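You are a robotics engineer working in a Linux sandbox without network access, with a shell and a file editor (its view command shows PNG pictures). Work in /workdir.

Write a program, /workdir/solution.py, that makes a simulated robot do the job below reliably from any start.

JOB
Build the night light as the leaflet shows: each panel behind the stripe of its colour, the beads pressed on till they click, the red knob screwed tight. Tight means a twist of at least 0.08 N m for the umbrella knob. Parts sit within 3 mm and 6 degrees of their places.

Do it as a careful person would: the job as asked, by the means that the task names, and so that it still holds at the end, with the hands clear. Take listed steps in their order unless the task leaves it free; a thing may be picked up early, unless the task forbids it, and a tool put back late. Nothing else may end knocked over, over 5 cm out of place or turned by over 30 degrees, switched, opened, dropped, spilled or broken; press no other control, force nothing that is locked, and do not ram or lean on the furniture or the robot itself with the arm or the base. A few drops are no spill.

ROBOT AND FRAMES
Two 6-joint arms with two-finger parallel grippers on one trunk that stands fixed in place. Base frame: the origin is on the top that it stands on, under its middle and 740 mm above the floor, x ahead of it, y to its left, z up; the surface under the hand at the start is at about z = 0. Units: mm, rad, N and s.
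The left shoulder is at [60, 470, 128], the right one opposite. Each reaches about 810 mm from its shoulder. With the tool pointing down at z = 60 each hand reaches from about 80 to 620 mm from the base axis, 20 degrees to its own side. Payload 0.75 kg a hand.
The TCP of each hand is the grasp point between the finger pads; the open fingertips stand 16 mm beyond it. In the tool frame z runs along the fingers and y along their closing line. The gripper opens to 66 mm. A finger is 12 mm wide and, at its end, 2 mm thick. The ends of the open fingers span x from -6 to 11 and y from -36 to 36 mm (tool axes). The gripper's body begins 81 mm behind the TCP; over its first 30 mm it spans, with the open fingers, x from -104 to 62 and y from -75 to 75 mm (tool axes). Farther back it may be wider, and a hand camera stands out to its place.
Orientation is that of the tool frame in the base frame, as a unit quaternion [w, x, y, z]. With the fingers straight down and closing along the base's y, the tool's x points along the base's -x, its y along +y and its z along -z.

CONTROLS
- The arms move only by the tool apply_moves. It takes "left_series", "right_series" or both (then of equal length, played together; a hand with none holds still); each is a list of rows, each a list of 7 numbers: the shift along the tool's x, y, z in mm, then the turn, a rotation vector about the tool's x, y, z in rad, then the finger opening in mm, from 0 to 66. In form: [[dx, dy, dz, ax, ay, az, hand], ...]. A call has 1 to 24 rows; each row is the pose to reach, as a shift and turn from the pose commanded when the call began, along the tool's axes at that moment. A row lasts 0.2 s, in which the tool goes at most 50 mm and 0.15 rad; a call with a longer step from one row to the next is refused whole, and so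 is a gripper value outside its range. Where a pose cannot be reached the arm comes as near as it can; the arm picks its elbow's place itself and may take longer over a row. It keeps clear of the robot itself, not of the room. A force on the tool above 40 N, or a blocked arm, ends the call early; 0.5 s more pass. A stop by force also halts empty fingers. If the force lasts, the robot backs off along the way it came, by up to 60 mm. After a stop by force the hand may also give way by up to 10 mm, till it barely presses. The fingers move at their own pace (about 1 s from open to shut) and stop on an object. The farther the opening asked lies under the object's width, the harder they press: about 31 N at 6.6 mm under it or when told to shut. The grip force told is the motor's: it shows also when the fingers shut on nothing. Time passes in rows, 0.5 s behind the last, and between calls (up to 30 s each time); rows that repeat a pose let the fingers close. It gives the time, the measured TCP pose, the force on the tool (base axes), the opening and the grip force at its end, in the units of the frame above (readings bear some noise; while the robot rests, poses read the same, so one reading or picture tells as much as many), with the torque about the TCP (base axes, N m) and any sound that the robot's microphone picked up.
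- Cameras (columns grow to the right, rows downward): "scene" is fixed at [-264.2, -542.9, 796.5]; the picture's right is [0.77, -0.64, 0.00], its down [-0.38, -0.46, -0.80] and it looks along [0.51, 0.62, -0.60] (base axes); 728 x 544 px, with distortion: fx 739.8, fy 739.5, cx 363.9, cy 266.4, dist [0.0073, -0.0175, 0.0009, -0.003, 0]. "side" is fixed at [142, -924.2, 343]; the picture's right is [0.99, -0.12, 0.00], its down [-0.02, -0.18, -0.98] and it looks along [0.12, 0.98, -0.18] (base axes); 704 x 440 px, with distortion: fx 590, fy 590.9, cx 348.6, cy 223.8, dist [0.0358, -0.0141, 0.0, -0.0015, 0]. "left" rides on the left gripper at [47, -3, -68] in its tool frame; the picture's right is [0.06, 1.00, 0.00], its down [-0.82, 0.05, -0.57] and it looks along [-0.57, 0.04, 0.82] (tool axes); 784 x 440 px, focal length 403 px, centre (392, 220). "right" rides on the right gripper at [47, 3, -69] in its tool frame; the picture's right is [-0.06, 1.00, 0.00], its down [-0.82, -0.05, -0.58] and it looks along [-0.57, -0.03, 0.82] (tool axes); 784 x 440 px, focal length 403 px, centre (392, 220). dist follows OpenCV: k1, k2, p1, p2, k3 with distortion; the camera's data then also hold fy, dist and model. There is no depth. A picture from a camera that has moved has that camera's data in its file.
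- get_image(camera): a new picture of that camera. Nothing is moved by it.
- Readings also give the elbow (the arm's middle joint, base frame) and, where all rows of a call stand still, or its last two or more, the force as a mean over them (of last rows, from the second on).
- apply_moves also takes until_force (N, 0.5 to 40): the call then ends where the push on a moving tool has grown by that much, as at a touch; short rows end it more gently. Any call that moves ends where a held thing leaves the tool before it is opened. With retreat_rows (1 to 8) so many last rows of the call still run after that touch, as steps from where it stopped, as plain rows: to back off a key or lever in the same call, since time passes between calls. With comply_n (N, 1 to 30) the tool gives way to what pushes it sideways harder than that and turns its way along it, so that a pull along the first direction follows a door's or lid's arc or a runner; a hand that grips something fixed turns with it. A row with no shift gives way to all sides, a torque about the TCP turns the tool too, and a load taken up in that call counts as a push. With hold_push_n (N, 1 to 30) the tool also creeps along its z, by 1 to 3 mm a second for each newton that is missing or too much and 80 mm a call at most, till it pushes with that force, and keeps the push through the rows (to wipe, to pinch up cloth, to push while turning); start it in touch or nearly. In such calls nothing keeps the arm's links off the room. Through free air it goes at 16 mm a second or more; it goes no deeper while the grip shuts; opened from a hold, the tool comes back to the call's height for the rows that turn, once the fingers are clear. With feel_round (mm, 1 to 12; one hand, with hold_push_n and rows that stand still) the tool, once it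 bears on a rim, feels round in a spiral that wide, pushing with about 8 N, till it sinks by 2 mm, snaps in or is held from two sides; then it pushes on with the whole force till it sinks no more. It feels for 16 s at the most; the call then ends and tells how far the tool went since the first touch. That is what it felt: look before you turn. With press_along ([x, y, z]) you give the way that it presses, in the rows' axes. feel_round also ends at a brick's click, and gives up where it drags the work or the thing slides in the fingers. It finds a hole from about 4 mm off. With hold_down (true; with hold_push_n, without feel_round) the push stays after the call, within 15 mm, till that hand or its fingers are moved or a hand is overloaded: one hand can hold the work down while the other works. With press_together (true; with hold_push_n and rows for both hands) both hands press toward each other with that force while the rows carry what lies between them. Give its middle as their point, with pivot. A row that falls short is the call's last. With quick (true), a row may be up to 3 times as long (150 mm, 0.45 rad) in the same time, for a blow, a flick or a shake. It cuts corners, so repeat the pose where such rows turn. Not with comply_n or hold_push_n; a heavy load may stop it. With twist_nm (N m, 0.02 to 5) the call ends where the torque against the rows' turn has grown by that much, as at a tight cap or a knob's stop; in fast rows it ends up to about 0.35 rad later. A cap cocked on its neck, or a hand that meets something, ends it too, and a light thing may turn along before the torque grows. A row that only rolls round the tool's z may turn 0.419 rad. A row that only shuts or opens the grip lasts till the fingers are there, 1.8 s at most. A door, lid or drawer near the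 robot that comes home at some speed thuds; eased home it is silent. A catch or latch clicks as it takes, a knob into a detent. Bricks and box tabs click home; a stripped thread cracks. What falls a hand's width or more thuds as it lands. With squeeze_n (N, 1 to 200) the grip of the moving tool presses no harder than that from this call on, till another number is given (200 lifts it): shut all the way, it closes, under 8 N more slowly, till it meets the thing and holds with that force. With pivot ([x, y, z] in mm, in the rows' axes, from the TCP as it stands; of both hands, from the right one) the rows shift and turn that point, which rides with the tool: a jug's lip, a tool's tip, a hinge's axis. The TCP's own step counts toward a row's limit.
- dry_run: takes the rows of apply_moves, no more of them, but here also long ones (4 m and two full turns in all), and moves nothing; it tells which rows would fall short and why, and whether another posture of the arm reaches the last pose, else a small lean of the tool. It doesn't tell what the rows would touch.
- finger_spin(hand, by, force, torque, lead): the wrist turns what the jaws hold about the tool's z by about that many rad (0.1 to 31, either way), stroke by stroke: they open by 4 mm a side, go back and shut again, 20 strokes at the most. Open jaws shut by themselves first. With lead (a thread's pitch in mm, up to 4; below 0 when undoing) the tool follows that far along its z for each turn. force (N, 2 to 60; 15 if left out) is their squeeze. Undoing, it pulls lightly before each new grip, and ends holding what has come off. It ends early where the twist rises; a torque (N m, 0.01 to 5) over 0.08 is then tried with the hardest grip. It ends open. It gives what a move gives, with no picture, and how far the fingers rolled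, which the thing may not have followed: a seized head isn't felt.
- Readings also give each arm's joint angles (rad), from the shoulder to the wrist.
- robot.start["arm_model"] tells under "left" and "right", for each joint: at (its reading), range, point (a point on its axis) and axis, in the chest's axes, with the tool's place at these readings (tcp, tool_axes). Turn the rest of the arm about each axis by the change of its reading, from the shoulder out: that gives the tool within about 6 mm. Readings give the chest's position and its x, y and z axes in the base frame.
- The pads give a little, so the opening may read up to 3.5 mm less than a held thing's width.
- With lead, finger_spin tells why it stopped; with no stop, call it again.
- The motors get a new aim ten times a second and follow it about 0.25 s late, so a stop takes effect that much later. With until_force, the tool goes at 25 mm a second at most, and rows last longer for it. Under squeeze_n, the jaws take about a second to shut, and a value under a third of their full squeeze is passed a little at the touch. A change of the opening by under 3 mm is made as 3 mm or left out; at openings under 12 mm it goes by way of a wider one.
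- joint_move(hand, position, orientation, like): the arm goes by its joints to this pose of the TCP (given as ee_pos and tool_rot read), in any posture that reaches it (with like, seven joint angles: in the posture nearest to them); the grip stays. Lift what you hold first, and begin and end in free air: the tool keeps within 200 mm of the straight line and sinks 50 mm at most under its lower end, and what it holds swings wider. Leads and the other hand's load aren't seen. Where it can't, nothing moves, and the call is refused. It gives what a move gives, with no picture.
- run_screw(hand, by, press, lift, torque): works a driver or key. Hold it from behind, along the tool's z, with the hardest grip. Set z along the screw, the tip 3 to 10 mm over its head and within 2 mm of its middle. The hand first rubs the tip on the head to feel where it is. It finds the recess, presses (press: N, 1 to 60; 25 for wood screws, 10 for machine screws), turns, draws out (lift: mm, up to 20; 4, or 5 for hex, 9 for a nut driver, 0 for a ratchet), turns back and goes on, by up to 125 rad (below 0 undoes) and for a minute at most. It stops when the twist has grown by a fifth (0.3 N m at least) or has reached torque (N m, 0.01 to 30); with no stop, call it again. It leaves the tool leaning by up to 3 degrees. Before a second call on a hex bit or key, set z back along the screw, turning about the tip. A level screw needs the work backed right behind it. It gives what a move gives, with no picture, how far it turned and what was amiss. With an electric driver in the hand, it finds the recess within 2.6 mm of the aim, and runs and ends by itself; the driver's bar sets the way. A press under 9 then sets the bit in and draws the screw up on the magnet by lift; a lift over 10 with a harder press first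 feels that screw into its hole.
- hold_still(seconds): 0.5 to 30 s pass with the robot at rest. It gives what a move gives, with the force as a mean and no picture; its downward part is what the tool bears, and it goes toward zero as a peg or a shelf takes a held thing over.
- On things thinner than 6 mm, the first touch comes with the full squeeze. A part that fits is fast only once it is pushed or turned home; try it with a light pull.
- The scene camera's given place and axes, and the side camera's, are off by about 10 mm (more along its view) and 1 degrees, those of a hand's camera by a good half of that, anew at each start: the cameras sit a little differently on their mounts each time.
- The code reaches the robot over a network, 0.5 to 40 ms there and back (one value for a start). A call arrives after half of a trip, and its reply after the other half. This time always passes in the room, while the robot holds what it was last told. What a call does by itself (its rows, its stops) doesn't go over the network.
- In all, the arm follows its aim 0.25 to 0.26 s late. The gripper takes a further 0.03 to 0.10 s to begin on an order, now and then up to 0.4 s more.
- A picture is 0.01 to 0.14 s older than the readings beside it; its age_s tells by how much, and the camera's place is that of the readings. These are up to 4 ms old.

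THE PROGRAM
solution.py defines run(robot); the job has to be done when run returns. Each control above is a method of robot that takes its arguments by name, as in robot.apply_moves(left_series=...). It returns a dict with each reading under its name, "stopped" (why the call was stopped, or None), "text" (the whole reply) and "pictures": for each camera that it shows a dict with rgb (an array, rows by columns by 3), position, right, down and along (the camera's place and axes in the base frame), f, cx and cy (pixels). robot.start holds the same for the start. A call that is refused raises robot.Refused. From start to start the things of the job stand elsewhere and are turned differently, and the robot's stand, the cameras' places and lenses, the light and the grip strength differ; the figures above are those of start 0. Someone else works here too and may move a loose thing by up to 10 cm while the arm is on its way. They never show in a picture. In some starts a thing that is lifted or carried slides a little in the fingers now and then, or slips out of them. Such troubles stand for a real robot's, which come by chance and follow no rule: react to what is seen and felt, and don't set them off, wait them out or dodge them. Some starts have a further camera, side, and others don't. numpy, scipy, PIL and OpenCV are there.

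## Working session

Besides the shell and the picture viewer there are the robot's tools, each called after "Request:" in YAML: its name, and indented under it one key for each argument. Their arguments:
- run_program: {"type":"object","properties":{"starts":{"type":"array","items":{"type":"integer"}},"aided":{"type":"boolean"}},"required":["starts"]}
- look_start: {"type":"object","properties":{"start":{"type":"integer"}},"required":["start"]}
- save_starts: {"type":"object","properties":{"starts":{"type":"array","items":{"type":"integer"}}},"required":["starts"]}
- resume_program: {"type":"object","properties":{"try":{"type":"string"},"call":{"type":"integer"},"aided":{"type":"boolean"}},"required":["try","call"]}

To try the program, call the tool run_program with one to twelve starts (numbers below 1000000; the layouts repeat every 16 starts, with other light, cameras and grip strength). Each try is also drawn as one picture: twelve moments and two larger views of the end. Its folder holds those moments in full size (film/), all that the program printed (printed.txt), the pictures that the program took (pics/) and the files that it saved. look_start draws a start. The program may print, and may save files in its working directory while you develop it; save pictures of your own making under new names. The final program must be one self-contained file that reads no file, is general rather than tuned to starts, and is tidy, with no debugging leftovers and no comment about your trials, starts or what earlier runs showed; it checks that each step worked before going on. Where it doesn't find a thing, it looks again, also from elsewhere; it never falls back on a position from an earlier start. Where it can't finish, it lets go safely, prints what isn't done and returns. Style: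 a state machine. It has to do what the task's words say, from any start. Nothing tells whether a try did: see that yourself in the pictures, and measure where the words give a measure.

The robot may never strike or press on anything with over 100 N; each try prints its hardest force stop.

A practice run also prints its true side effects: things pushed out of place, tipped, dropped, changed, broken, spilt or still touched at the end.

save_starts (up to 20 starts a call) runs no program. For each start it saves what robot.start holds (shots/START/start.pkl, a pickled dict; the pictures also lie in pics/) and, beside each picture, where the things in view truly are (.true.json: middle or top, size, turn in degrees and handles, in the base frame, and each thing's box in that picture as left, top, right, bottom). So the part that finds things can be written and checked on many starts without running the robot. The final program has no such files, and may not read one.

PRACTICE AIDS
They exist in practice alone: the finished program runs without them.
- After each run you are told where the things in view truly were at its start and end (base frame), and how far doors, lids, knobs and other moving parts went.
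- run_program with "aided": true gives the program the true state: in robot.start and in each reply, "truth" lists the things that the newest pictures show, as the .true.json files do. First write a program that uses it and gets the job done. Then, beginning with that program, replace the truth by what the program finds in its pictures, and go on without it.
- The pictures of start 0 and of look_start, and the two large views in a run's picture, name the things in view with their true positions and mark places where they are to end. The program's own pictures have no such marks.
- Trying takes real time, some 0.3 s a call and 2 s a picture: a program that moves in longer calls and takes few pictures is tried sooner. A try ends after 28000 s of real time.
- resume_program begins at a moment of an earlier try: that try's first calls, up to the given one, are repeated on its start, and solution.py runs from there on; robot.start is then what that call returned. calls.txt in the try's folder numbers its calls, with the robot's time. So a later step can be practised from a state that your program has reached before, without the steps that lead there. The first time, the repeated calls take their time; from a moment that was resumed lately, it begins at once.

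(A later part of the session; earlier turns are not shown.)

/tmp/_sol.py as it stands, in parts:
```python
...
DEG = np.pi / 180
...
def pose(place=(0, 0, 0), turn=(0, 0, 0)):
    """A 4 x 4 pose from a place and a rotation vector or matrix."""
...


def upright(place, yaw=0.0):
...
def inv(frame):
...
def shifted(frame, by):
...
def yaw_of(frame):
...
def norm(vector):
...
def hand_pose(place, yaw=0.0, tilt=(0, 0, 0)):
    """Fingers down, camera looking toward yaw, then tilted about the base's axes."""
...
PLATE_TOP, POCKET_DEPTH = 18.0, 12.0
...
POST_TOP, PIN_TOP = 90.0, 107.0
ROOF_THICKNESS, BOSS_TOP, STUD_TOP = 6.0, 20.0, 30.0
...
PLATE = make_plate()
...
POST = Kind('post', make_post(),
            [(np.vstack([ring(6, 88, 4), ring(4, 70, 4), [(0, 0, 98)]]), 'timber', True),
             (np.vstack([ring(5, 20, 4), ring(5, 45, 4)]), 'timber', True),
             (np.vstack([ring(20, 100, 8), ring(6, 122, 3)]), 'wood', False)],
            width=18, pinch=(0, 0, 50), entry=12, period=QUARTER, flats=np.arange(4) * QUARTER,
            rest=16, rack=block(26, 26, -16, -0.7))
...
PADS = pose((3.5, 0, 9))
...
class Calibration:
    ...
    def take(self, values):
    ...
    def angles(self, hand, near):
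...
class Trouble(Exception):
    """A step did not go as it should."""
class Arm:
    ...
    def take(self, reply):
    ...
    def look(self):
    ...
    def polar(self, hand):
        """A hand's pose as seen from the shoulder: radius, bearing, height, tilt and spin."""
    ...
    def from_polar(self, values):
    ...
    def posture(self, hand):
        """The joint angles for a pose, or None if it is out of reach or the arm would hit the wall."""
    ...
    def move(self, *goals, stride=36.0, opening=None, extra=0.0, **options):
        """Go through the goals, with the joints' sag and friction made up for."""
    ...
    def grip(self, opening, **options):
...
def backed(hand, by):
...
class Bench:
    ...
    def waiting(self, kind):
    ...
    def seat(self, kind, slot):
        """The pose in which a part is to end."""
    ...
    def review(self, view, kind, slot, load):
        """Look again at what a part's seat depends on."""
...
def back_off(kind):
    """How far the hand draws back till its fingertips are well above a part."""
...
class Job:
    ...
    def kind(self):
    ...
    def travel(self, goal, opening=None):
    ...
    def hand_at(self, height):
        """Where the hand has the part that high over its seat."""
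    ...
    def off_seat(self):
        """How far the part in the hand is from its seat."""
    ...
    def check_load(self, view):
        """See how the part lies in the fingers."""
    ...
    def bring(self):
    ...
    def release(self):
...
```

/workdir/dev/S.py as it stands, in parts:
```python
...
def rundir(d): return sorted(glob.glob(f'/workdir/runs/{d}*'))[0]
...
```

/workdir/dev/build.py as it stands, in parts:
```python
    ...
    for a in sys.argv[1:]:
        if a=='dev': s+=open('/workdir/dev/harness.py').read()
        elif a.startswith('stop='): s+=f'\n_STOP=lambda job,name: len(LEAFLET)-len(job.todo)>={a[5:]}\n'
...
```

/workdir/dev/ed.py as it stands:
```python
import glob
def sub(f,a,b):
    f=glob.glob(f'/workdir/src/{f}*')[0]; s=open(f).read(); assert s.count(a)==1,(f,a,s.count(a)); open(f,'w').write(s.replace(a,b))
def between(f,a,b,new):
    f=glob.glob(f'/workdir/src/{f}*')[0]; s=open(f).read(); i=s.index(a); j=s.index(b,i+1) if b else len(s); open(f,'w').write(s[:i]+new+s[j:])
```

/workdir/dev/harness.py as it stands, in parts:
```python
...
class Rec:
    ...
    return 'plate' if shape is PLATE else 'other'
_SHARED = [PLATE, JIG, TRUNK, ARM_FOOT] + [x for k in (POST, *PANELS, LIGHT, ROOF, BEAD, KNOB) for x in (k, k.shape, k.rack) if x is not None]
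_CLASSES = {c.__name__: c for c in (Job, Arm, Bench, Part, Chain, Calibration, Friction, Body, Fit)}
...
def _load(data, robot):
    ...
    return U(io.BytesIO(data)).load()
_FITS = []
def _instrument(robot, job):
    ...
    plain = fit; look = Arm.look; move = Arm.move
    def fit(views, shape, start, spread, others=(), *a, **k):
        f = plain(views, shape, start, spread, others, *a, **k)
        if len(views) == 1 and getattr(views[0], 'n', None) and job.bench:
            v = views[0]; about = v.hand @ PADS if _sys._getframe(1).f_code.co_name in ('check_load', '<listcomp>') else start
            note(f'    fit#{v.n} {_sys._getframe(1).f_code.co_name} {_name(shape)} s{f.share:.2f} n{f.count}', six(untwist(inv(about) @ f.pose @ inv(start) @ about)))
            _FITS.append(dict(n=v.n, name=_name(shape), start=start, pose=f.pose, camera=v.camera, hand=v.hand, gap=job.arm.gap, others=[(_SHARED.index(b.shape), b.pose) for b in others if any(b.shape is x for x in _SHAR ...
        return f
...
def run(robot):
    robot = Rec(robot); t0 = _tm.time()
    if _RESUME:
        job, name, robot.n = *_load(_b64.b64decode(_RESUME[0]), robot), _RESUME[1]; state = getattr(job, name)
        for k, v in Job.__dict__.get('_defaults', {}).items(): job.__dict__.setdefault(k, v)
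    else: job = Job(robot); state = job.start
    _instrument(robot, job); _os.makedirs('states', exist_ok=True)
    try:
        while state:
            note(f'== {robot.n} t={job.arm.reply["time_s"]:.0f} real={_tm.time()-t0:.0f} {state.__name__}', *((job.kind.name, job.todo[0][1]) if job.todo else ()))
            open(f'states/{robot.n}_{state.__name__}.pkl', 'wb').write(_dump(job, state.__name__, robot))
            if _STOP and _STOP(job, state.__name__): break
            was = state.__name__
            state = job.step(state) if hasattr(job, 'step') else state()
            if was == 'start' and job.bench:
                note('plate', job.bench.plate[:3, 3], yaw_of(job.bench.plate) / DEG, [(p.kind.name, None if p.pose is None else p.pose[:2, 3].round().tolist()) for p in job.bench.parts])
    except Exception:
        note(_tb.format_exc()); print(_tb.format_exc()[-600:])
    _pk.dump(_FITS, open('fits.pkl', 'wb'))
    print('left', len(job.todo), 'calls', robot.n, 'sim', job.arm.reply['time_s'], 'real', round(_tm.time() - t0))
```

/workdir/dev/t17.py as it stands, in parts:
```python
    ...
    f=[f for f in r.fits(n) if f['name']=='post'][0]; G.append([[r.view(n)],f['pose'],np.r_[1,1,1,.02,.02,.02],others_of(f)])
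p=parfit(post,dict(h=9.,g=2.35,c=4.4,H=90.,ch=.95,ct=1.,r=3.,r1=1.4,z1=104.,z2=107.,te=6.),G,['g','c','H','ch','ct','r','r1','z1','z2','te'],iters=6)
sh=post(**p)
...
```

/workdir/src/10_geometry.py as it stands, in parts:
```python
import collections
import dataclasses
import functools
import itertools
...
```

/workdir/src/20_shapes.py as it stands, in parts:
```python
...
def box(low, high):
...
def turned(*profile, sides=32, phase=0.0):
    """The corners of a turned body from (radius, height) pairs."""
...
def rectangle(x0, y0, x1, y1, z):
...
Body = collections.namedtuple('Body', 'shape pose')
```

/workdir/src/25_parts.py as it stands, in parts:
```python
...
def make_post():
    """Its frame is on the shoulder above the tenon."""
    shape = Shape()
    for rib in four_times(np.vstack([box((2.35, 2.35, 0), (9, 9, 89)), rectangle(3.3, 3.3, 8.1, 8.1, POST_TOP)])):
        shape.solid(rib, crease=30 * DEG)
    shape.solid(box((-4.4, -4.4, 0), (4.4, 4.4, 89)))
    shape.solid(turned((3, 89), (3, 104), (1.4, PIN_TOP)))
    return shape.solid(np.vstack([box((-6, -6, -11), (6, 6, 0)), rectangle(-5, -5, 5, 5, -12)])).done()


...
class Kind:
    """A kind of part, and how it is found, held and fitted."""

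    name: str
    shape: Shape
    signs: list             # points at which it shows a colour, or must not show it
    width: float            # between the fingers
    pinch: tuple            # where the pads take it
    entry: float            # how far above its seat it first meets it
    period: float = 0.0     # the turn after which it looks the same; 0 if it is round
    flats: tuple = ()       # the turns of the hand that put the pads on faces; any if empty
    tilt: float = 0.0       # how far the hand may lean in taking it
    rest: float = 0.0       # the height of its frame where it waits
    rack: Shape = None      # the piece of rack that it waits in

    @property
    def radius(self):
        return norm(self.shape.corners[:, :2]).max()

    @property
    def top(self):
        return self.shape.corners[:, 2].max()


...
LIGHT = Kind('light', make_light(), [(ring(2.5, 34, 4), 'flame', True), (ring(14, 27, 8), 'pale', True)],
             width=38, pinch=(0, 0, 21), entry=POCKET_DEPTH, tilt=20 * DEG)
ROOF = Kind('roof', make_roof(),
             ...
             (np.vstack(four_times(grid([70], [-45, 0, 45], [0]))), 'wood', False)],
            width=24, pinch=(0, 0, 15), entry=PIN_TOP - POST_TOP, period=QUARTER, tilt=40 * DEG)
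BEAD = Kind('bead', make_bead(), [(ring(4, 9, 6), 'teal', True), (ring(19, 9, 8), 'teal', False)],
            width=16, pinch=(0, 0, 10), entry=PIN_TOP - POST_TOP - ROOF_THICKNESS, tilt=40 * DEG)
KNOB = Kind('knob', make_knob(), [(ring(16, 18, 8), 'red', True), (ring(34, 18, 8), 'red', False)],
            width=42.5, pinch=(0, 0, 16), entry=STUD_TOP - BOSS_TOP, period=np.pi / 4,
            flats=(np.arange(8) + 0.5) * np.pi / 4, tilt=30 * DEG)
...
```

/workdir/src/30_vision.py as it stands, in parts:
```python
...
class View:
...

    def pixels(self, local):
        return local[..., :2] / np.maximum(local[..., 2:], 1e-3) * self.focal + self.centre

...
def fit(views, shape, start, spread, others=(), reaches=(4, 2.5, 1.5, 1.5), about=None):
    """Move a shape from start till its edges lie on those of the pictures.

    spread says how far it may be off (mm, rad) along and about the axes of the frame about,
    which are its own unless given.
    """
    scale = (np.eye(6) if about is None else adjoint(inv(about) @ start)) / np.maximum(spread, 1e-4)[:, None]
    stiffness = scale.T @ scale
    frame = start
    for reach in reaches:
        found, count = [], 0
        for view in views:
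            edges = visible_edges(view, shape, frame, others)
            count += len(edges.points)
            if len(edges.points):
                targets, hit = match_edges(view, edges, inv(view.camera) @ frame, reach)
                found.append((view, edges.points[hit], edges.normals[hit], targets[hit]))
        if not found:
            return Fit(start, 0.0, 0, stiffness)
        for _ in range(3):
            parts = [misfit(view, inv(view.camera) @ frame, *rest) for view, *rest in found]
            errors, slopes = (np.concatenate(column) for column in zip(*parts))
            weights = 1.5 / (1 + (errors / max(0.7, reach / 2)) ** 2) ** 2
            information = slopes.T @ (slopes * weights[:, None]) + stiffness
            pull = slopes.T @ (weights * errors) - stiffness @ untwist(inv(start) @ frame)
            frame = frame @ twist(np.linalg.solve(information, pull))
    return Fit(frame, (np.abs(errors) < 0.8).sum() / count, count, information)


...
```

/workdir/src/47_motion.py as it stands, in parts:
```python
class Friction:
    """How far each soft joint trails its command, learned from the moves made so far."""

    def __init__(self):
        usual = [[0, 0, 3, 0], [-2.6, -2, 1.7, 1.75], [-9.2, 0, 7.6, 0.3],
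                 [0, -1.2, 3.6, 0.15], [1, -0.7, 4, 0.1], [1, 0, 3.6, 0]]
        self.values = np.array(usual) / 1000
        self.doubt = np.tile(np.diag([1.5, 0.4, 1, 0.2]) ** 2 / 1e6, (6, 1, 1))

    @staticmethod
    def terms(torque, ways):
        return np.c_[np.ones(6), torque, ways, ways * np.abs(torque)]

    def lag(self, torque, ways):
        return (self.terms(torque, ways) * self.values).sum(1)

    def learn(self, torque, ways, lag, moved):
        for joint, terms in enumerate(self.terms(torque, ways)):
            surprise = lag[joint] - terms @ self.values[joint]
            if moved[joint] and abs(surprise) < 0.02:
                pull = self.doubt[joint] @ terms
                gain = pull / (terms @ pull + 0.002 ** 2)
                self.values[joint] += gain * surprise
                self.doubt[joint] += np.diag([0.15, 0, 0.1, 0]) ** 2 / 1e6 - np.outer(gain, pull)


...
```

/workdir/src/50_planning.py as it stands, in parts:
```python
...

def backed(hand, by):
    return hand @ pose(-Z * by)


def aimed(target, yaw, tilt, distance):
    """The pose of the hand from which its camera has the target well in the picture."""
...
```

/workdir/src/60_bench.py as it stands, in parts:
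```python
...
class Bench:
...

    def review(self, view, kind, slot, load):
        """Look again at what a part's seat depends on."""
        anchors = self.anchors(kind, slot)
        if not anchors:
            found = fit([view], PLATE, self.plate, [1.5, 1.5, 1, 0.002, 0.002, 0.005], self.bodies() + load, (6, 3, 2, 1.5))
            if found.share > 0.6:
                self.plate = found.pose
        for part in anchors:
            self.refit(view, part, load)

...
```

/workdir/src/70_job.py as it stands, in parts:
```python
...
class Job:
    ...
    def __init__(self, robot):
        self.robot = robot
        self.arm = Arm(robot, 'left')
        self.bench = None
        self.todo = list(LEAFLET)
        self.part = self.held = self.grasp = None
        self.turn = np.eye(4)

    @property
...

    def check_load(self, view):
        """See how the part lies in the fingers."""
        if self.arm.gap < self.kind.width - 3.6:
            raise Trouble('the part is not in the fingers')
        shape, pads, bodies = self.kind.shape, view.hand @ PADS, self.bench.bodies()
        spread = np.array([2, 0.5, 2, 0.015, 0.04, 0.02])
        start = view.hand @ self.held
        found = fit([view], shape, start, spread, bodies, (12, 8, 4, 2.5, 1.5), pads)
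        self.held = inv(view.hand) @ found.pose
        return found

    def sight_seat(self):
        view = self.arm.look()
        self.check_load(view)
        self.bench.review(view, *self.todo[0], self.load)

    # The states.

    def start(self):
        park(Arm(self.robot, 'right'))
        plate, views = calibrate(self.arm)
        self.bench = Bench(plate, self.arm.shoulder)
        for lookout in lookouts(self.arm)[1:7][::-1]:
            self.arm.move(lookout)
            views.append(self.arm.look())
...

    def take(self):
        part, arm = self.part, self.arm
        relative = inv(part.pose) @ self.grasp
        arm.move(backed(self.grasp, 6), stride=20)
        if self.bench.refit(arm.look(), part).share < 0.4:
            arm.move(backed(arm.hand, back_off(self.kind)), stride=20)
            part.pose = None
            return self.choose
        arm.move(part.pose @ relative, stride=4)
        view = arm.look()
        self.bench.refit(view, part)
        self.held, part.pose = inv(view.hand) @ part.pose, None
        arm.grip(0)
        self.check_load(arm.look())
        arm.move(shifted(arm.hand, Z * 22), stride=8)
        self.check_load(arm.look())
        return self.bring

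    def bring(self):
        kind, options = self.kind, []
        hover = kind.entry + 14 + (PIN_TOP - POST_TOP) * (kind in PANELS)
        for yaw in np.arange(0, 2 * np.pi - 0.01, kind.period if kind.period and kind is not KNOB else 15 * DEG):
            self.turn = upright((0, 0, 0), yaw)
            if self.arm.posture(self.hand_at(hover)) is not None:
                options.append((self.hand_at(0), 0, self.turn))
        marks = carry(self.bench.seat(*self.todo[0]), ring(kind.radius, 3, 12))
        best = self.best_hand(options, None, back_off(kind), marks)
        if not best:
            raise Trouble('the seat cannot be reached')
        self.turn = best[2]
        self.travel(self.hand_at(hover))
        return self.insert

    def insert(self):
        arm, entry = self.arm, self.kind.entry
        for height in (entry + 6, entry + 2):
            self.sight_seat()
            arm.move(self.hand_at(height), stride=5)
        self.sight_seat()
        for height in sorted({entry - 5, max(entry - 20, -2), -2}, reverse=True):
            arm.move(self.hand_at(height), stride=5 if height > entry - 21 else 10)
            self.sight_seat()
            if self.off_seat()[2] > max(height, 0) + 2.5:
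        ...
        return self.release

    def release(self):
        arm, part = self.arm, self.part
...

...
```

View /workdir/v/a.png

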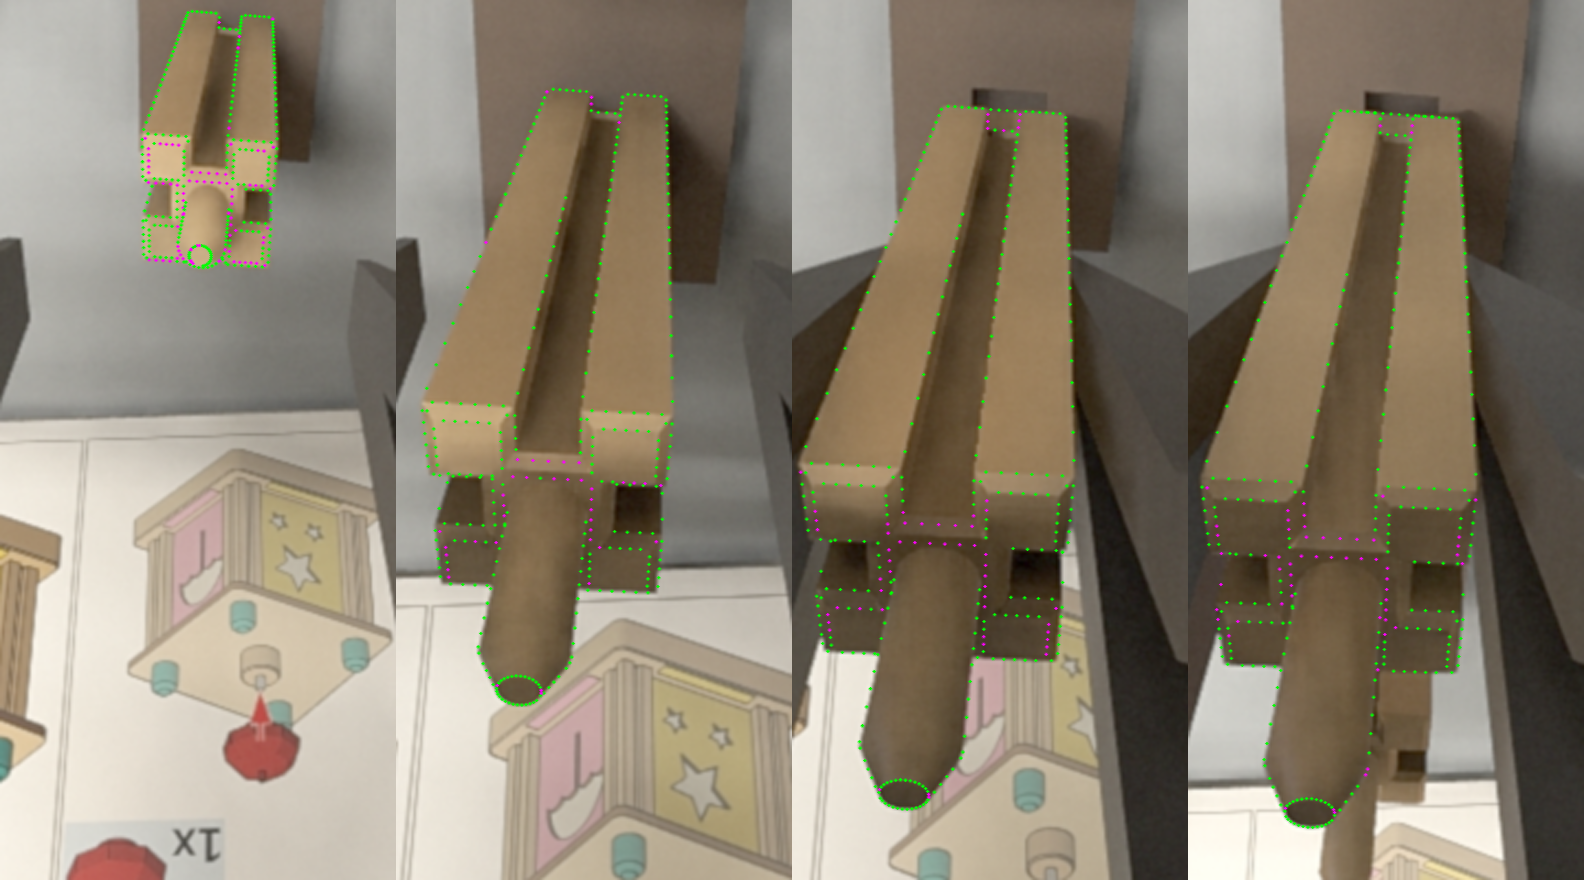

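```bash
cd /workdir/dev && sed -i "s/\['g','c','H','ch','ct','r','r1','z1','z2','te'\]/['h','g','c','ch','ct','r','r1','z1','z2','te']/" t17.py && python3 t17.py && python3 - <<'E'
from ed import *
sub('25',"box((2.35, 2.35, 0), (9, 9, 89)), rectangle(3.3, 3.3, 8.1, 8.1, POST_TOP)","box((2.4, 2.4, 0), (9.05, 9.05, 89.05)), rectangle(3.35, 3.35, 8.1, 8.1, POST_TOP)")
sub('25',"box((-4.4, -4.4, 0), (4.4, 4.4, 89))","box((-4.3, -4.3, 0), (4.3, 4.3, 89))")
sub('25',"turned((3, 89), (3, 104), (1.4, PIN_TOP))","turned((3, 89), (3, 104), (1.4, PIN_TOP), sides=20)")
between('60',"    def review(",None,'''    def review(self, views, kind, slot, load):
        """Look again at what a part's seat depends on."""
        anchors = self.anchors(kind, slot)
        if not anchors:
            start = upright((*self.plate[:2, 3], PLATE_TOP), yaw_of(self.plate))
            found = fit(views, PLATE, start, [1.5, 1.5, 0.7, 0.002, 0.002, 0.005], self.bodies() + load, (6, 3, 2, 1.5))
            if found.share > 0.6:
                self.plate = found.pose
        for part in anchors:
            self.refit(views, part, load)

    def refit(self, views, part, load=()):
        """Bring the pose of a standing part up to date; returns the share of its edges that showed."""
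        level = part.kind.rest if part.slot is None else PLATE_TOP + part.kind.level
        start = upright((*part.pose[:2, 3], level), yaw_of(part.pose))
        spread = [1.2, 1.2, 0.7, 0.004, 0.004, 0.02 * bool(part.kind.period)]
        found = fit(views, part.kind.shape, start, spread, [*self.bodies(part), *load], (8, 4, 2.5, 1.5))
        if found.share > 0.45 and found.count > 25:
            part.pose = found.pose
        return found.share
''')
sub('25',"    period: float = 0.0 ","    level: float = 0.0      # the height of its seat over the base\n    period: float = 0.0 ")
sub('25',"entry=POCKET_DEPTH,","entry=POCKET_DEPTH, level=-POCKET_DEPTH,")
sub('25',"entry=PIN_TOP - POST_TOP, ","entry=PIN_TOP - POST_TOP, level=POST_TOP, ")
sub('25',"entry=PIN_TOP - POST_TOP - ROOF_THICKNESS, ","entry=PIN_TOP - POST_TOP - ROOF_THICKNESS,\n            level=POST_TOP + ROOF_THICKNESS, ")
sub('25',"entry=STUD_TOP - BOSS_TOP, ","entry=STUD_TOP - BOSS_TOP, level=POST_TOP + BOSS_TOP, ")
sub('30',"def fit(views, shape, start, spread, others","def fit(views, shape, start, spread, others")
sub('30',"/ np.maximum(spread, 1e-4)[:, None]","/ np.maximum(spread, 1e-4)[:, None]")
between('70',"    def check_load(","    # The states.",'''    def check_load(self, view):
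        """See how the part lies in the fingers now."""
        if self.arm.gap < self.kind.width - 3.6:
            raise Trouble('the part is not in the fingers')
        shape, bodies = self.kind.shape, [Body(shape, inv(view.hand) @ frame) for shape, frame in self.bench.bodies()]
        view = view.seen_from(view.hand)
        still = fit([view], shape, self.held, [0.1] * 3 + [0.002] * 3, bodies, (1.5,), PADS)
        play = [2, 0.5, 2, 0.015, 0.04, 0.02]
        moved = fit([view], shape, self.held, play, bodies, (12, 8, 4, 2.5, 1.5), PADS)
        if moved.share > still.share + 0.06:
            self.held, self.in_hand = moved.pose, [view]
        else:
            self.in_hand = self.in_hand[-3:] + [view]
            self.held = fit(self.in_hand, shape, self.held, np.array(play) / 4, bodies, (2.5, 1.5), PADS).pose

    def sight_seat(self):
        view = self.arm.look()
        self.check_load(view)
        self.bench.review([view], *self.todo[0], self.load)

''')
sub('70',"        self.turn = np.eye(4)\n","        self.turn, self.in_hand = np.eye(4), []\n")
sub('30',"    def pixels(self, local):",'''    def seen_from(self, frame):
        """The same picture with its poses given in another frame."""
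        view, back = copy.copy(self), inv(frame)
        view.camera, view.hand = back @ self.camera, back @ self.hand
        view.blockers = [Body(shape, back @ place) for shape, place in self.blockers]
        return view

    def pixels(self, local):''')
sub('10',"import dataclasses\n","import copy\nimport dataclasses\n")
between('70',"    def take(self):","    def bring(self):",'''    def take(self):
        part, arm = self.part, self.arm
        relative = inv(part.pose) @ self.grasp
        arm.move(backed(self.grasp, 7), stride=20)
        if self.bench.refit([arm.look()], part) < 0.4:
            arm.move(backed(arm.hand, back_off(self.kind)), stride=20)
            part.pose = None
            return self.choose
        arm.move(backed(part.pose @ relative, 1), stride=4)
        self.bench.refit([arm.look()], part)
        arm.grip(0)
        view = arm.look()
        held = inv(view.hand) @ part.pose
        self.held, self.in_hand, part.pose = shifted(held, -Y * held[1, 3]), [], None
        self.check_load(view)
        arm.move(shifted(arm.hand, Z * 22), stride=8)
        self.check_load(arm.look())
        return self.bring

''')
between('70',"    def insert(self):","    def release(self):",'''    def line_up(self):
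        """Bring the part just over its seat."""
        entry = self.kind.entry
        self.sight_seat()
        for _ in range(4):
            self.arm.move(self.hand_at(entry + 7), stride=5)
            self.sight_seat()
            self.arm.move(self.hand_at(entry + 2), stride=3)
            self.sight_seat()
            if norm(self.off_seat()[:2]) < 0.8:
                break
        return self.insert

    def insert(self):
        arm, entry = self.arm, self.kind.entry
        for height in sorted({entry - 5, max(entry - 20, -2), -2}, reverse=True):
            arm.move(self.hand_at(height), stride=4 if height > entry - 21 else 10)
            self.sight_seat()
            if self.off_seat()[2] > max(height, 0) + 2.5:
                self.tries += 1
                if self.tries > 3:
                    raise Trouble('it does not go in')
                arm.move(shifted(arm.hand, Z * (entry + 7 - self.off_seat()[2])), stride=8)
                return self.line_up
        return self.release

''')
sub('70',"        self.travel(self.hand_at(hover))\n        return self.insert","        self.travel(self.hand_at(hover))\n        self.tries = 0\n        return self.line_up")
sub('70',"self.bench.refit(arm.look(), part)\n        self.todo","self.bench.refit([arm.look()], part)\n        self.todo")
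s=open('harness.py').read()
s=s.replace("if len(views) == 1 and getattr(views[0], 'n', None) and job.bench:\n            v = views[0];","if getattr(views[-1], 'n', None) and job.bench and _sys._getframe(2).f_code.co_name != 'discover':\n            v = views[-1];")
s=s.replace("s{f.share:.2f} n{f.count}'","v{len(views)} s{f.share:.2f} n{f.count}'")
s=s.replace("state = getattr(job, name)\n","state = getattr(job, name); job.in_hand = []\n")
open('harness.py','w').write(s)
E
cd ..; python3 dev/build.py dev resume=011:80_choose
```

```text
{'h': '9.13+-0.02', 'g': '2.43+-0.01', 'c': '4.32+-0.03', 'ch': '0.94+-0.01', 'ct': '0.93+-0.02', 'r': '3.04+-0.01', 'r1': '1.39+-0.01', 'z1': '104.04+-0.07', 'z2': '107.16+-0.04', 'te': '6.09+-0.08'} [np.float64(0.76), np.float64(0.88), np.float64(0.86), np.float64(0.85), np.float64(0.84), np.float64(0.85), np.float64(0.78), np.float64(0.79), np.float64(0.83), np.float64(0.84), np.float64(0.84), np.float64(0.87)]
/workdir/runs/011_start0/states/80_choose.pkl
1552 lines
```

Request:
resume_program:
  try: "runs/011_start0"
  call: 80

```text
start 0: the program ran to its end; ended at 150 s after 48 calls; force stops 0; side effects: none; picture: runs/012_start0/film.png
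truly, at the start (base frame, mm): battery light middle [147.0, 48.0, 21.0], turned -29.0 degrees; corner post middle [222.0, 315.0, 64.0], turned -90.0 degrees; corner post middle [274.0, 315.0, 64.0], turned -90.0 degrees; corner post middle [326.0, 315.0, 64.0], turned -90.0 degrees; corner post middle [378.0, 315.0, 64.0], turned -90.0 degrees; side panel middle [321.0, 410.0, 48.0], turned -90.0 degrees; side panel middle [237.0, 410.0, 48.0], turned -90.0 degrees; side panel middle [363.0, 410.0, 48.0], turned -90.0 degrees; side panel middle [279.0, 410.0, 48.0], turned -90.0 degrees; roof plate middle [434.0, -50.0, 15.0], turned 43.0 degrees; cap bead middle [99.0, 237.0, 9.0], turned -3.0 degrees; cap bead middle [157.0, 247.0, 9.0], turned -117.0 degrees; cap bead middle [152.0, 171.0, 9.0], turned -55.0 degrees; cap bead middle [269.0, 21.0, 9.0], turned -111.0 degrees; umbrella knob middle [258.0, -86.0, 18.0], turned -98.0 degrees; paint case middle [310.0, -445.0, 26.0], turned -90.0 degrees
truly, at the end (base frame, mm): battery light middle [300.0, 186.0, 26.0], turned 0.0 degrees; corner post middle [222.0, 315.0, 64.0], turned -90.0 degrees; corner post middle [258.0, 227.0, 66.0], turned -90.0 degrees; corner post middle [258.0, 143.0, 66.0], turned -90.0 degrees; corner post middle [342.0, 227.0, 66.0], turned -90.0 degrees; side panel middle [321.0, 410.0, 48.0], turned -90.0 degrees; side panel middle [237.0, 410.0, 48.0], turned -90.0 degrees; side panel middle [363.0, 410.0, 48.0], turned -90.0 degrees; side panel middle [279.0, 410.0, 48.0], turned -90.0 degrees; roof plate middle [434.0, -50.0, 15.0], turned 43.0 degrees; cap bead middle [99.0, 237.0, 9.0], turned -3.0 degrees; cap bead middle [157.0, 247.0, 9.0], turned -117.0 degrees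; cap bead middle [152.0, 171.0, 9.0], turned -55.0 degrees; cap bead middle [269.0, 21.0, 9.0], turned -111.0 degrees; umbrella knob middle [258.0, -86.0, 18.0], turned -98.0 degrees; night light base middle [300.0, 185.0, 9.0], turned -90.0 degrees
Traceback (most recent call last):
  File "solution.py", line 1544, in run
    state = job.step(state) if hasattr(job, 'step') else state()
                                                         ~~~~~^^
  File "solution.py", line 1346, in choose
    raise Trouble('the part cannot be reached')
<run_path>.Trouble: the part cannot be reached

left 11 calls 128 sim 149.8 real 61
```

```bash
cd /workdir && cut -c1-230 runs/012_start0/trace.txt | grep -v "check_load" | head -70; cd dev; cat >> S.py <<'E'
def load_state(run,name,robot=None):
    """the job as it was at a state of a run"""
    G=globals(); 
    if '_load' not in G:
        src=open('/workdir/dev/harness.py').read(); exec(src[src.index('_SHARED ='):src.index('_FITS = []')].replace('_pk.','pickle.'),G)
    f=sorted(glob.glob(rundir(run)+f'/states/{name}*.pkl'),key=__import__('os').path.getmtime)[0]
    return _load(open(f,'rb').read(),robot)[0]
E
python3 - <<'E'
from S import *
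job=load_state('012','128_choose'); arm=job.arm; p=job.bench.waiting(POST)[0]; print(p.pose[:3,3],arm.calibration.offsets)
for z in (76,100,120,135,147,160,190,220):
  for t in (0,-10,-20,-30):
    h=hand_pose((*p.pose[:2,3],z),0); v=arm.polar(h); v[4]=-t*DEG; h=arm.from_polar(v)
    _, bearing, *_, spin = v; a=arm.calibration.angles(h, np.array([-bearing, 0.2, 1.8, 0, 1.1, spin])); swing=a[0]
    print(z,t,a,round((300 * np.sin(-a[1]) + 20) * np.sin(swing) + 35 * np.cos(swing)))
E
```

```text
== 80 t=111 real=0 choose post 1
== 80 t=111 real=0 approach post 1
  move#81 travel x3 to [285.5 314.8 146.7] err [-0.65  1.22 -0.04 -0.11  0.12  0.33] F [ 4.4 -3.7  0.1] gap 37.2
    fit#82 locate post v1 s0.83 n320 [-0.51 -0.24  0.49  0.08 -0.03  0.6 ]
== 82 t=114 real=3 take post 1
  move#83 take x1 to [285.  314.5  83.2] err [-0.11 -0.72 -0.61  0.13 -0.05 -0.28] F [ 1.  -0.5  2.9] gap 37.2
    fit#84 refit post v1 s0.81 n315 [ 0.39 -0.12  0.92  0.02  0.03 -0.09]
  move#85 take x1 to [285.5 314.4  76.9] err [ 0.13  0.11 -0.81 -0.19 -0.05  0.27] F [ 0.1 -1.3  1.9] gap 37.2
    fit#86 refit post v1 s0.87 n303 [-0.22 -0.06  0.73  0.01  0.03  0.04]
  move#89 take x1 to [285.1 314.7  96.8] err [ 1.26 -0.52 -0.23  0.15  0.23  0.03] F [-0.1 -0.7 -4.7] gap 17.2
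== 90 t=119 real=11 bring post 1
  move#91 travel x3 to [269.1 226.6 102.2] err [ 0.91  1.32 -0.37 -0.21  0.04 -0.26] F [-3.6  4.2 -2.7] gap 17.2 off [ 0.87  1.12 25.63]
== 91 t=121 real=14 line_up post 1
    fit#92 review plate v1 s0.81 n188 [-0.06  0.31  0.   -0.    0.04 -0.09]
  move#93 line_up x1 to [269. 227.  95.] err [ 0.49  0.33  0.1  -0.27  0.01 -0.18] F [ 0.9 -0.5  4.2] gap 17.2 off [ 0.47  0.06 19.1 ]
    fit#94 review plate v1 s0.82 n176 [-0.06 -0.11  0.21  0.    0.06 -0.15]
  move#95 line_up x1 to [269.  227.   90.3] err [ 0.01  0.49  0.15 -0.27 -0.01 -0.03] F [ 1.3 -0.6  2.2] gap 17.2 off [ 0.02  0.21 14.15]
    fit#96 review plate v1 s0.77 n159 [0.23 0.08 0.21 0.01 0.05 0.03]
== 96 t=124 real=20 insert post 1
  move#97 insert x1 to [269.2 227.1  83.3] err [ 0.11  0.08  0.32 -0.28  0.   -0.07] F [ 0.2 -1.5  2.7] gap 17.2 off [ 0.11 -0.19  7.32]
    fit#98 review plate v1 s0.74 n148 [-0.07 -0.14  0.28  0.03  0.04  0.02]
  move#99 insert x1 to [269.1 226.9  74.4] err [ 0.3   0.29  2.54 -0.29 -0.09 -0.11] F [-0.3 -0.8 11.8] gap 17.2 off [0.4  0.   0.53]
    fit#100 review plate v1 s0.67 n127 [-0.   -0.01  0.41  0.05  0.01  0.05]
== 100 t=126 real=25 release post 1
  move#101 release x1 to [268.9 227.   76.9] err [ 0.39  0.13 -0.03 -0.03 -0.   -0.08] F [ 2.5 -1.2 -1. ] gap 17.2 off [ 0.33 -0.03  0.4 ]
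  move#103 release x1 to [269.3 227.2 148. ] err [-1.13  0.4   0.59 -0.11 -0.    0.01] F [ 0.8 -0.8 -3.2] gap 37.2
    fit#104 refit post v1 s0.83 n320 [-0.25  0.1   0.81 -0.01  0.    0.16]
== 104 t=130 real=30 choose post 2
== 104 t=130 real=30 approach post 2
  move#105 travel x3 to [337.6 315.  147. ] err [-1.55  0.94 -0.39 -0.09 -0.16  0.23] F [ 4.3 -3.3  1.5] gap 37.2
    fit#106 locate post v1 s0.74 n320 [-0.38 -0.15  0.2   0.08 -0.09  0.28]
== 106 t=132 real=32 take post 2
  move#107 take x1 to [337.1 314.6  83.2] err [ 0.56  0.95  1.1  -0.06  0.16 -0.06] F [ 0.7 -0.4  2.1] gap 37.2
    fit#108 refit post v1 s0.90 n319 [ 0.28 -0.18  0.78  0.01  0.03 -0.11]
  move#109 take x1 to [337.5 314.4  76.8] err [ 0.24  0.73  0.41 -0.1   0.05  0.04] F [ 1.4 -1.   3. ] gap 37.2
    fit#110 refit post v1 s0.87 n310 [-0.23  0.04  0.62  0.01  0.03  0.01]
  move#113 take x1 to [337.  315.   97.8] err [-0.53  0.32  0.16  0.11  0.03 -0.09] F [-0.4 -0.3 -5. ] gap 17.2
== 114 t=137 real=40 bring post 2
  move#115 travel x3 to [269.2 142.8 103.3] err [ 2.16  0.14 -1.07 -0.13  0.21  0.03] F [ 2.1 -0.1  3.3] gap 17.2 off [ 1.94  0.01 24.94]
== 115 t=142 real=46 line_up post 2
    fit#116 review plate v1 s0.80 n126 [-0.18 -0.14  0.22  0.02  0.03 -0.29]
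  move#117 line_up x1 to [268.8 143.   97.2] err [ 0.37 -0.03  0.96 -0.11  0.12  0.01] F [ 4.2 -6.9 -0.7] gap 17.2 off [ 0.24 -0.15 19.96]
    fit#118 review plate v1 s0.75 n115 [ 0.35  0.11  0.17 -0.01  0.01  0.14]
  move#119 line_up x1 to [269.2 143.   93.5] err [-0.03  0.05  0.01  0.25  0.14  0.34] F [ 0.2 -0.8  2.4] gap 17.2 off [-0.18  0.29 14.01]
    fit#120 review plate v1 s0.72 n106 [-0.07  0.1   0.51 -0.01  0.01  0.06]
== 120 t=144 real=50 insert post 2
  move#121 insert x1 to [269.2 143.1  86.8] err [ 0.49 -0.26  0.25  0.25  0.15  0.3 ] F [-0.1 -1.5  3.3] gap 17.2 off [ 0.34 -0.    7.26]
    fit#122 review plate v1 s0.68 n106 [-0.03 -0.02  0.2  -0.01  0.02  0.07]
  move#123 insert x1 to [269.2 143.   77.5] err [ 0.73 -1.05  2.85  0.25  0.12  0.24] F [-0.1 -0.1 14.3] gap 17.2 off [ 0.6  -0.79  0.86]
    fit#124 review plate v1 s0.68 n107 [ 0.28 -0.38  0.43 -0.02  0.01  0.11]
== 124 t=146 real=56 release post 2
  move#125 release x1 to [269.8 142.   80.3] err [ 0.11 -0.13  0.07 -0.06  0.01 -0.1 ] F [ 0.3 -0.7 -0.3] gap 17.2 off [ 0.24 -0.42  0.65]
  move#127 release x1 to [271.  141.7 151.5] err [-0.28  0.21  1.15  0.12  0.12  0.01] F [ 1.4  0.  -3.7] gap 37.2
    fit#128 refit post v1 s0.83 n328 [-0.28  0.51  0.59  0.02  0.03  0.03]
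== 128 t=150 real=61 choose post 3
Traceback (most recent call last):
  File "solution.py", line 1544, in run
    state = job.step(state) if hasattr(job, 'step') else state()
                                                         ~~~~~^^
  File "solution.py", line 1346, in choose
    raise Trouble('the part cannot be reached')
<run_path>.Trouble: the part cannot be reached

[229.72 314.38  16.65] [ 0.   -0.01 -0.   -0.   -0.03 -0.02]
76 0 [ 0.75 -0.28  2.4  -0.01  1.06  0.78] 96
76 -10 [ 0.75 -0.16  2.3  -0.    1.22  0.78] 72
76 -20 [ 0.75 -0.04  2.2  -0.    1.37  0.78] 47
76 -30 [ 0.75  0.08  2.1  -0.    1.52  0.78] 22
100 0 [ 0.75 -0.33  2.35 -0.01  1.15  0.78] 105
100 -10 [ 0.75 -0.2   2.25 -0.    1.31  0.78] 81
100 -20 [ 0.75 -0.08  2.15 -0.    1.45  0.78] 56
100 -30 [ 0.75  0.04  2.07 -0.    1.6   0.78] 31
120 0 [ 0.75 -0.36  2.31 -0.01  1.23  0.78] 111
120 -10 [ 0.75 -0.23  2.21 -0.    1.38  0.78] 87
120 -20 [ 0.75 -0.11  2.11 -0.    1.53  0.78] 62
120 -30 [ 0.75  0.01  2.03 -0.    1.67  0.78] 38
135 0 [ 0.75 -0.38  2.27 -0.01  1.29  0.78] 114
135 -10 [ 0.75 -0.25  2.17 -0.    1.44  0.78] 91
135 -20 [ 0.75 -0.13  2.08 -0.    1.58  0.78] 66
135 -30 [ 0.75 -0.01  2.   -0.    1.72  0.78] 42
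147 0 [ 0.75 -0.39  2.24 -0.01  1.33  0.78] 117
147 -10 [ 0.75 -0.27  2.14 -0.    1.48  0.78] 93
147 -20 [ 0.75 -0.15  2.05 -0.    1.62  0.78] 69
147 -30 [ 0.75 -0.03  1.98 -0.    1.76  0.78] 45
160 0 [ 0.75 -0.4   2.2  -0.01  1.38  0.78] 119
160 -10 [ 0.75 -0.28  2.11 -0.    1.53  0.78] 96
160 -20 [ 0.75 -0.16  2.02 -0.    1.67  0.78] 72
160 -30 [ 0.75 -0.04  1.95 -0.    1.8   0.78] 48
190 0 [ 0.75 -0.42  2.11 -0.01  1.49  0.78] 123
190 -10 [ 0.75 -0.3   2.02 -0.    1.63  0.78] 100
190 -20 [ 0.75 -0.18  1.94 -0.    1.77  0.78] 77
190 -30 [ 0.75 -0.07  1.87 -0.    1.9   0.78] 54
220 0 [ 0.75 -0.43  2.02 -0.01  1.59  0.78] 124
220 -10 [ 0.75 -0.31  1.93 -0.    1.73  0.78] 102
220 -20 [ 0.75 -0.2   1.86 -0.    1.87  0.78] 79
220 -30 [ 0.75 -0.09  1.79 -0.    2.    0.78] 57
```

```bash
cd /workdir/dev && python3 - <<'E'
from ed import *
sub('25',"box((2.4, 2.4, 0), (9.05, 9.05, 89.05)), rectangle(3.35, 3.35, 8.1, 8.1, POST_TOP)","box((2.43, 2.43, 0), (9.12, 9.12, 89.07)), rectangle(3.37, 3.37, 8.18, 8.18, POST_TOP)")
sub('25',"turned((3, 89), (3, 104), (1.4, PIN_TOP), sides=20)","turned((3.05, 89), (3.05, 104), (1.4, PIN_TOP + 0.1), sides=20)")
sub('47',"    @staticmethod\n    def stretch",'''    def backed(self, hand, by):
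        """The pose drawn back along the fingers, leant a little if the arm cannot get there otherwise."""
        place = self.polar(hand @ pose(-Z * by))
        options = [self.from_polar(place + [0, 0, 0, 0, lean * DEG, 0]) for lean in (0, 4, -4, 8, -8)]
        return next((option for option in options if self.posture(option) is not None), options[0])

    @staticmethod
    def stretch''')
sub('50','''def backed(hand, by):
    return hand @ pose(-Z * by)


''','')
import glob
f=glob.glob('/workdir/src/70*')[0]; s=open(f).read().replace("backed(","self.arm.backed(").replace("arm.move(self.arm.backed","arm.move(arm.backed"); open(f,'w').write(s)
E
cd ..; python3 dev/build.py dev resume=012:128_choose
```

```text
/workdir/runs/012_start0/states/128_choose.pkl
1554 lines
```

Request:
resume_program:
  try: "runs/012_start0"
  call: 128

```text
start 0: the program ran to its end; ended at 317 s after 183 calls; force stops 0; side effects: light bead is still touched; picture: runs/013_start0/film.png
truly, at the start (base frame, mm): battery light middle [147.0, 48.0, 21.0], turned -29.0 degrees; corner post middle [222.0, 315.0, 64.0], turned -90.0 degrees; corner post middle [274.0, 315.0, 64.0], turned -90.0 degrees; corner post middle [326.0, 315.0, 64.0], turned -90.0 degrees; corner post middle [378.0, 315.0, 64.0], turned -90.0 degrees; side panel middle [321.0, 410.0, 48.0], turned -90.0 degrees; side panel middle [237.0, 410.0, 48.0], turned -90.0 degrees; side panel middle [363.0, 410.0, 48.0], turned -90.0 degrees; side panel middle [279.0, 410.0, 48.0], turned -90.0 degrees; roof plate middle [434.0, -50.0, 15.0], turned 43.0 degrees; cap bead middle [99.0, 237.0, 9.0], turned -3.0 degrees; cap bead middle [157.0, 247.0, 9.0], turned -117.0 degrees;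 cap bead middle [152.0, 171.0, 9.0], turned -55.0 degrees; cap bead middle [269.0, 21.0, 9.0], turned -111.0 degrees; umbrella knob middle [258.0, -86.0, 18.0], turned -98.0 degrees; paint case middle [310.0, -445.0, 26.0], turned -90.0 degrees
truly, at the end (base frame, mm): battery light middle [299.0, 187.0, 26.0], turned 0.0 degrees; corner post middle [341.0, 144.0, 66.0], turned -90.0 degrees; corner post middle [257.0, 228.0, 66.0], turned -90.0 degrees; corner post middle [257.0, 144.0, 66.0], turned -90.0 degrees; corner post middle [341.0, 228.0, 66.0], turned -90.0 degrees; side panel middle [341.0, 186.0, 63.0], turned 90.0 degrees; side panel middle [299.0, 228.0, 63.0], turned 0.0 degrees; side panel middle [299.0, 144.0, 63.0], turned 0.0 degrees; side panel middle [257.0, 186.0, 63.0], turned -91.0 degrees; roof plate middle [299.0, 185.0, 123.0], turned 90.0 degrees; cap bead middle [99.0, 237.0, 9.0], turned -3.0 degrees; cap bead middle [157.0, 247.0, 9.0], turned -117.0 degrees; cap bead middle [152.0, 171.0, 9.0], turned -55.0 degrees; cap bead middle [267.0, 19.0, 30.0], turned -111.0 degrees; umbrella knob middle [258.0, -86.0, 18.0], turned -98.0 degrees; night light base middle [299.0, 186.0, 9.0], turned -90.0 degrees
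Traceback (most recent call last):
  File "solution.py", line 1546, in run
    state = job.step(state) if hasattr(job, 'step') else state()
                                                         ~~~~~^^
  File "solution.py", line 1404, in bring
    raise Trouble('the seat cannot be reached')
<run_path>.Trouble: the seat cannot be reached

left 5 calls 311 sim 317.4 real 280
```

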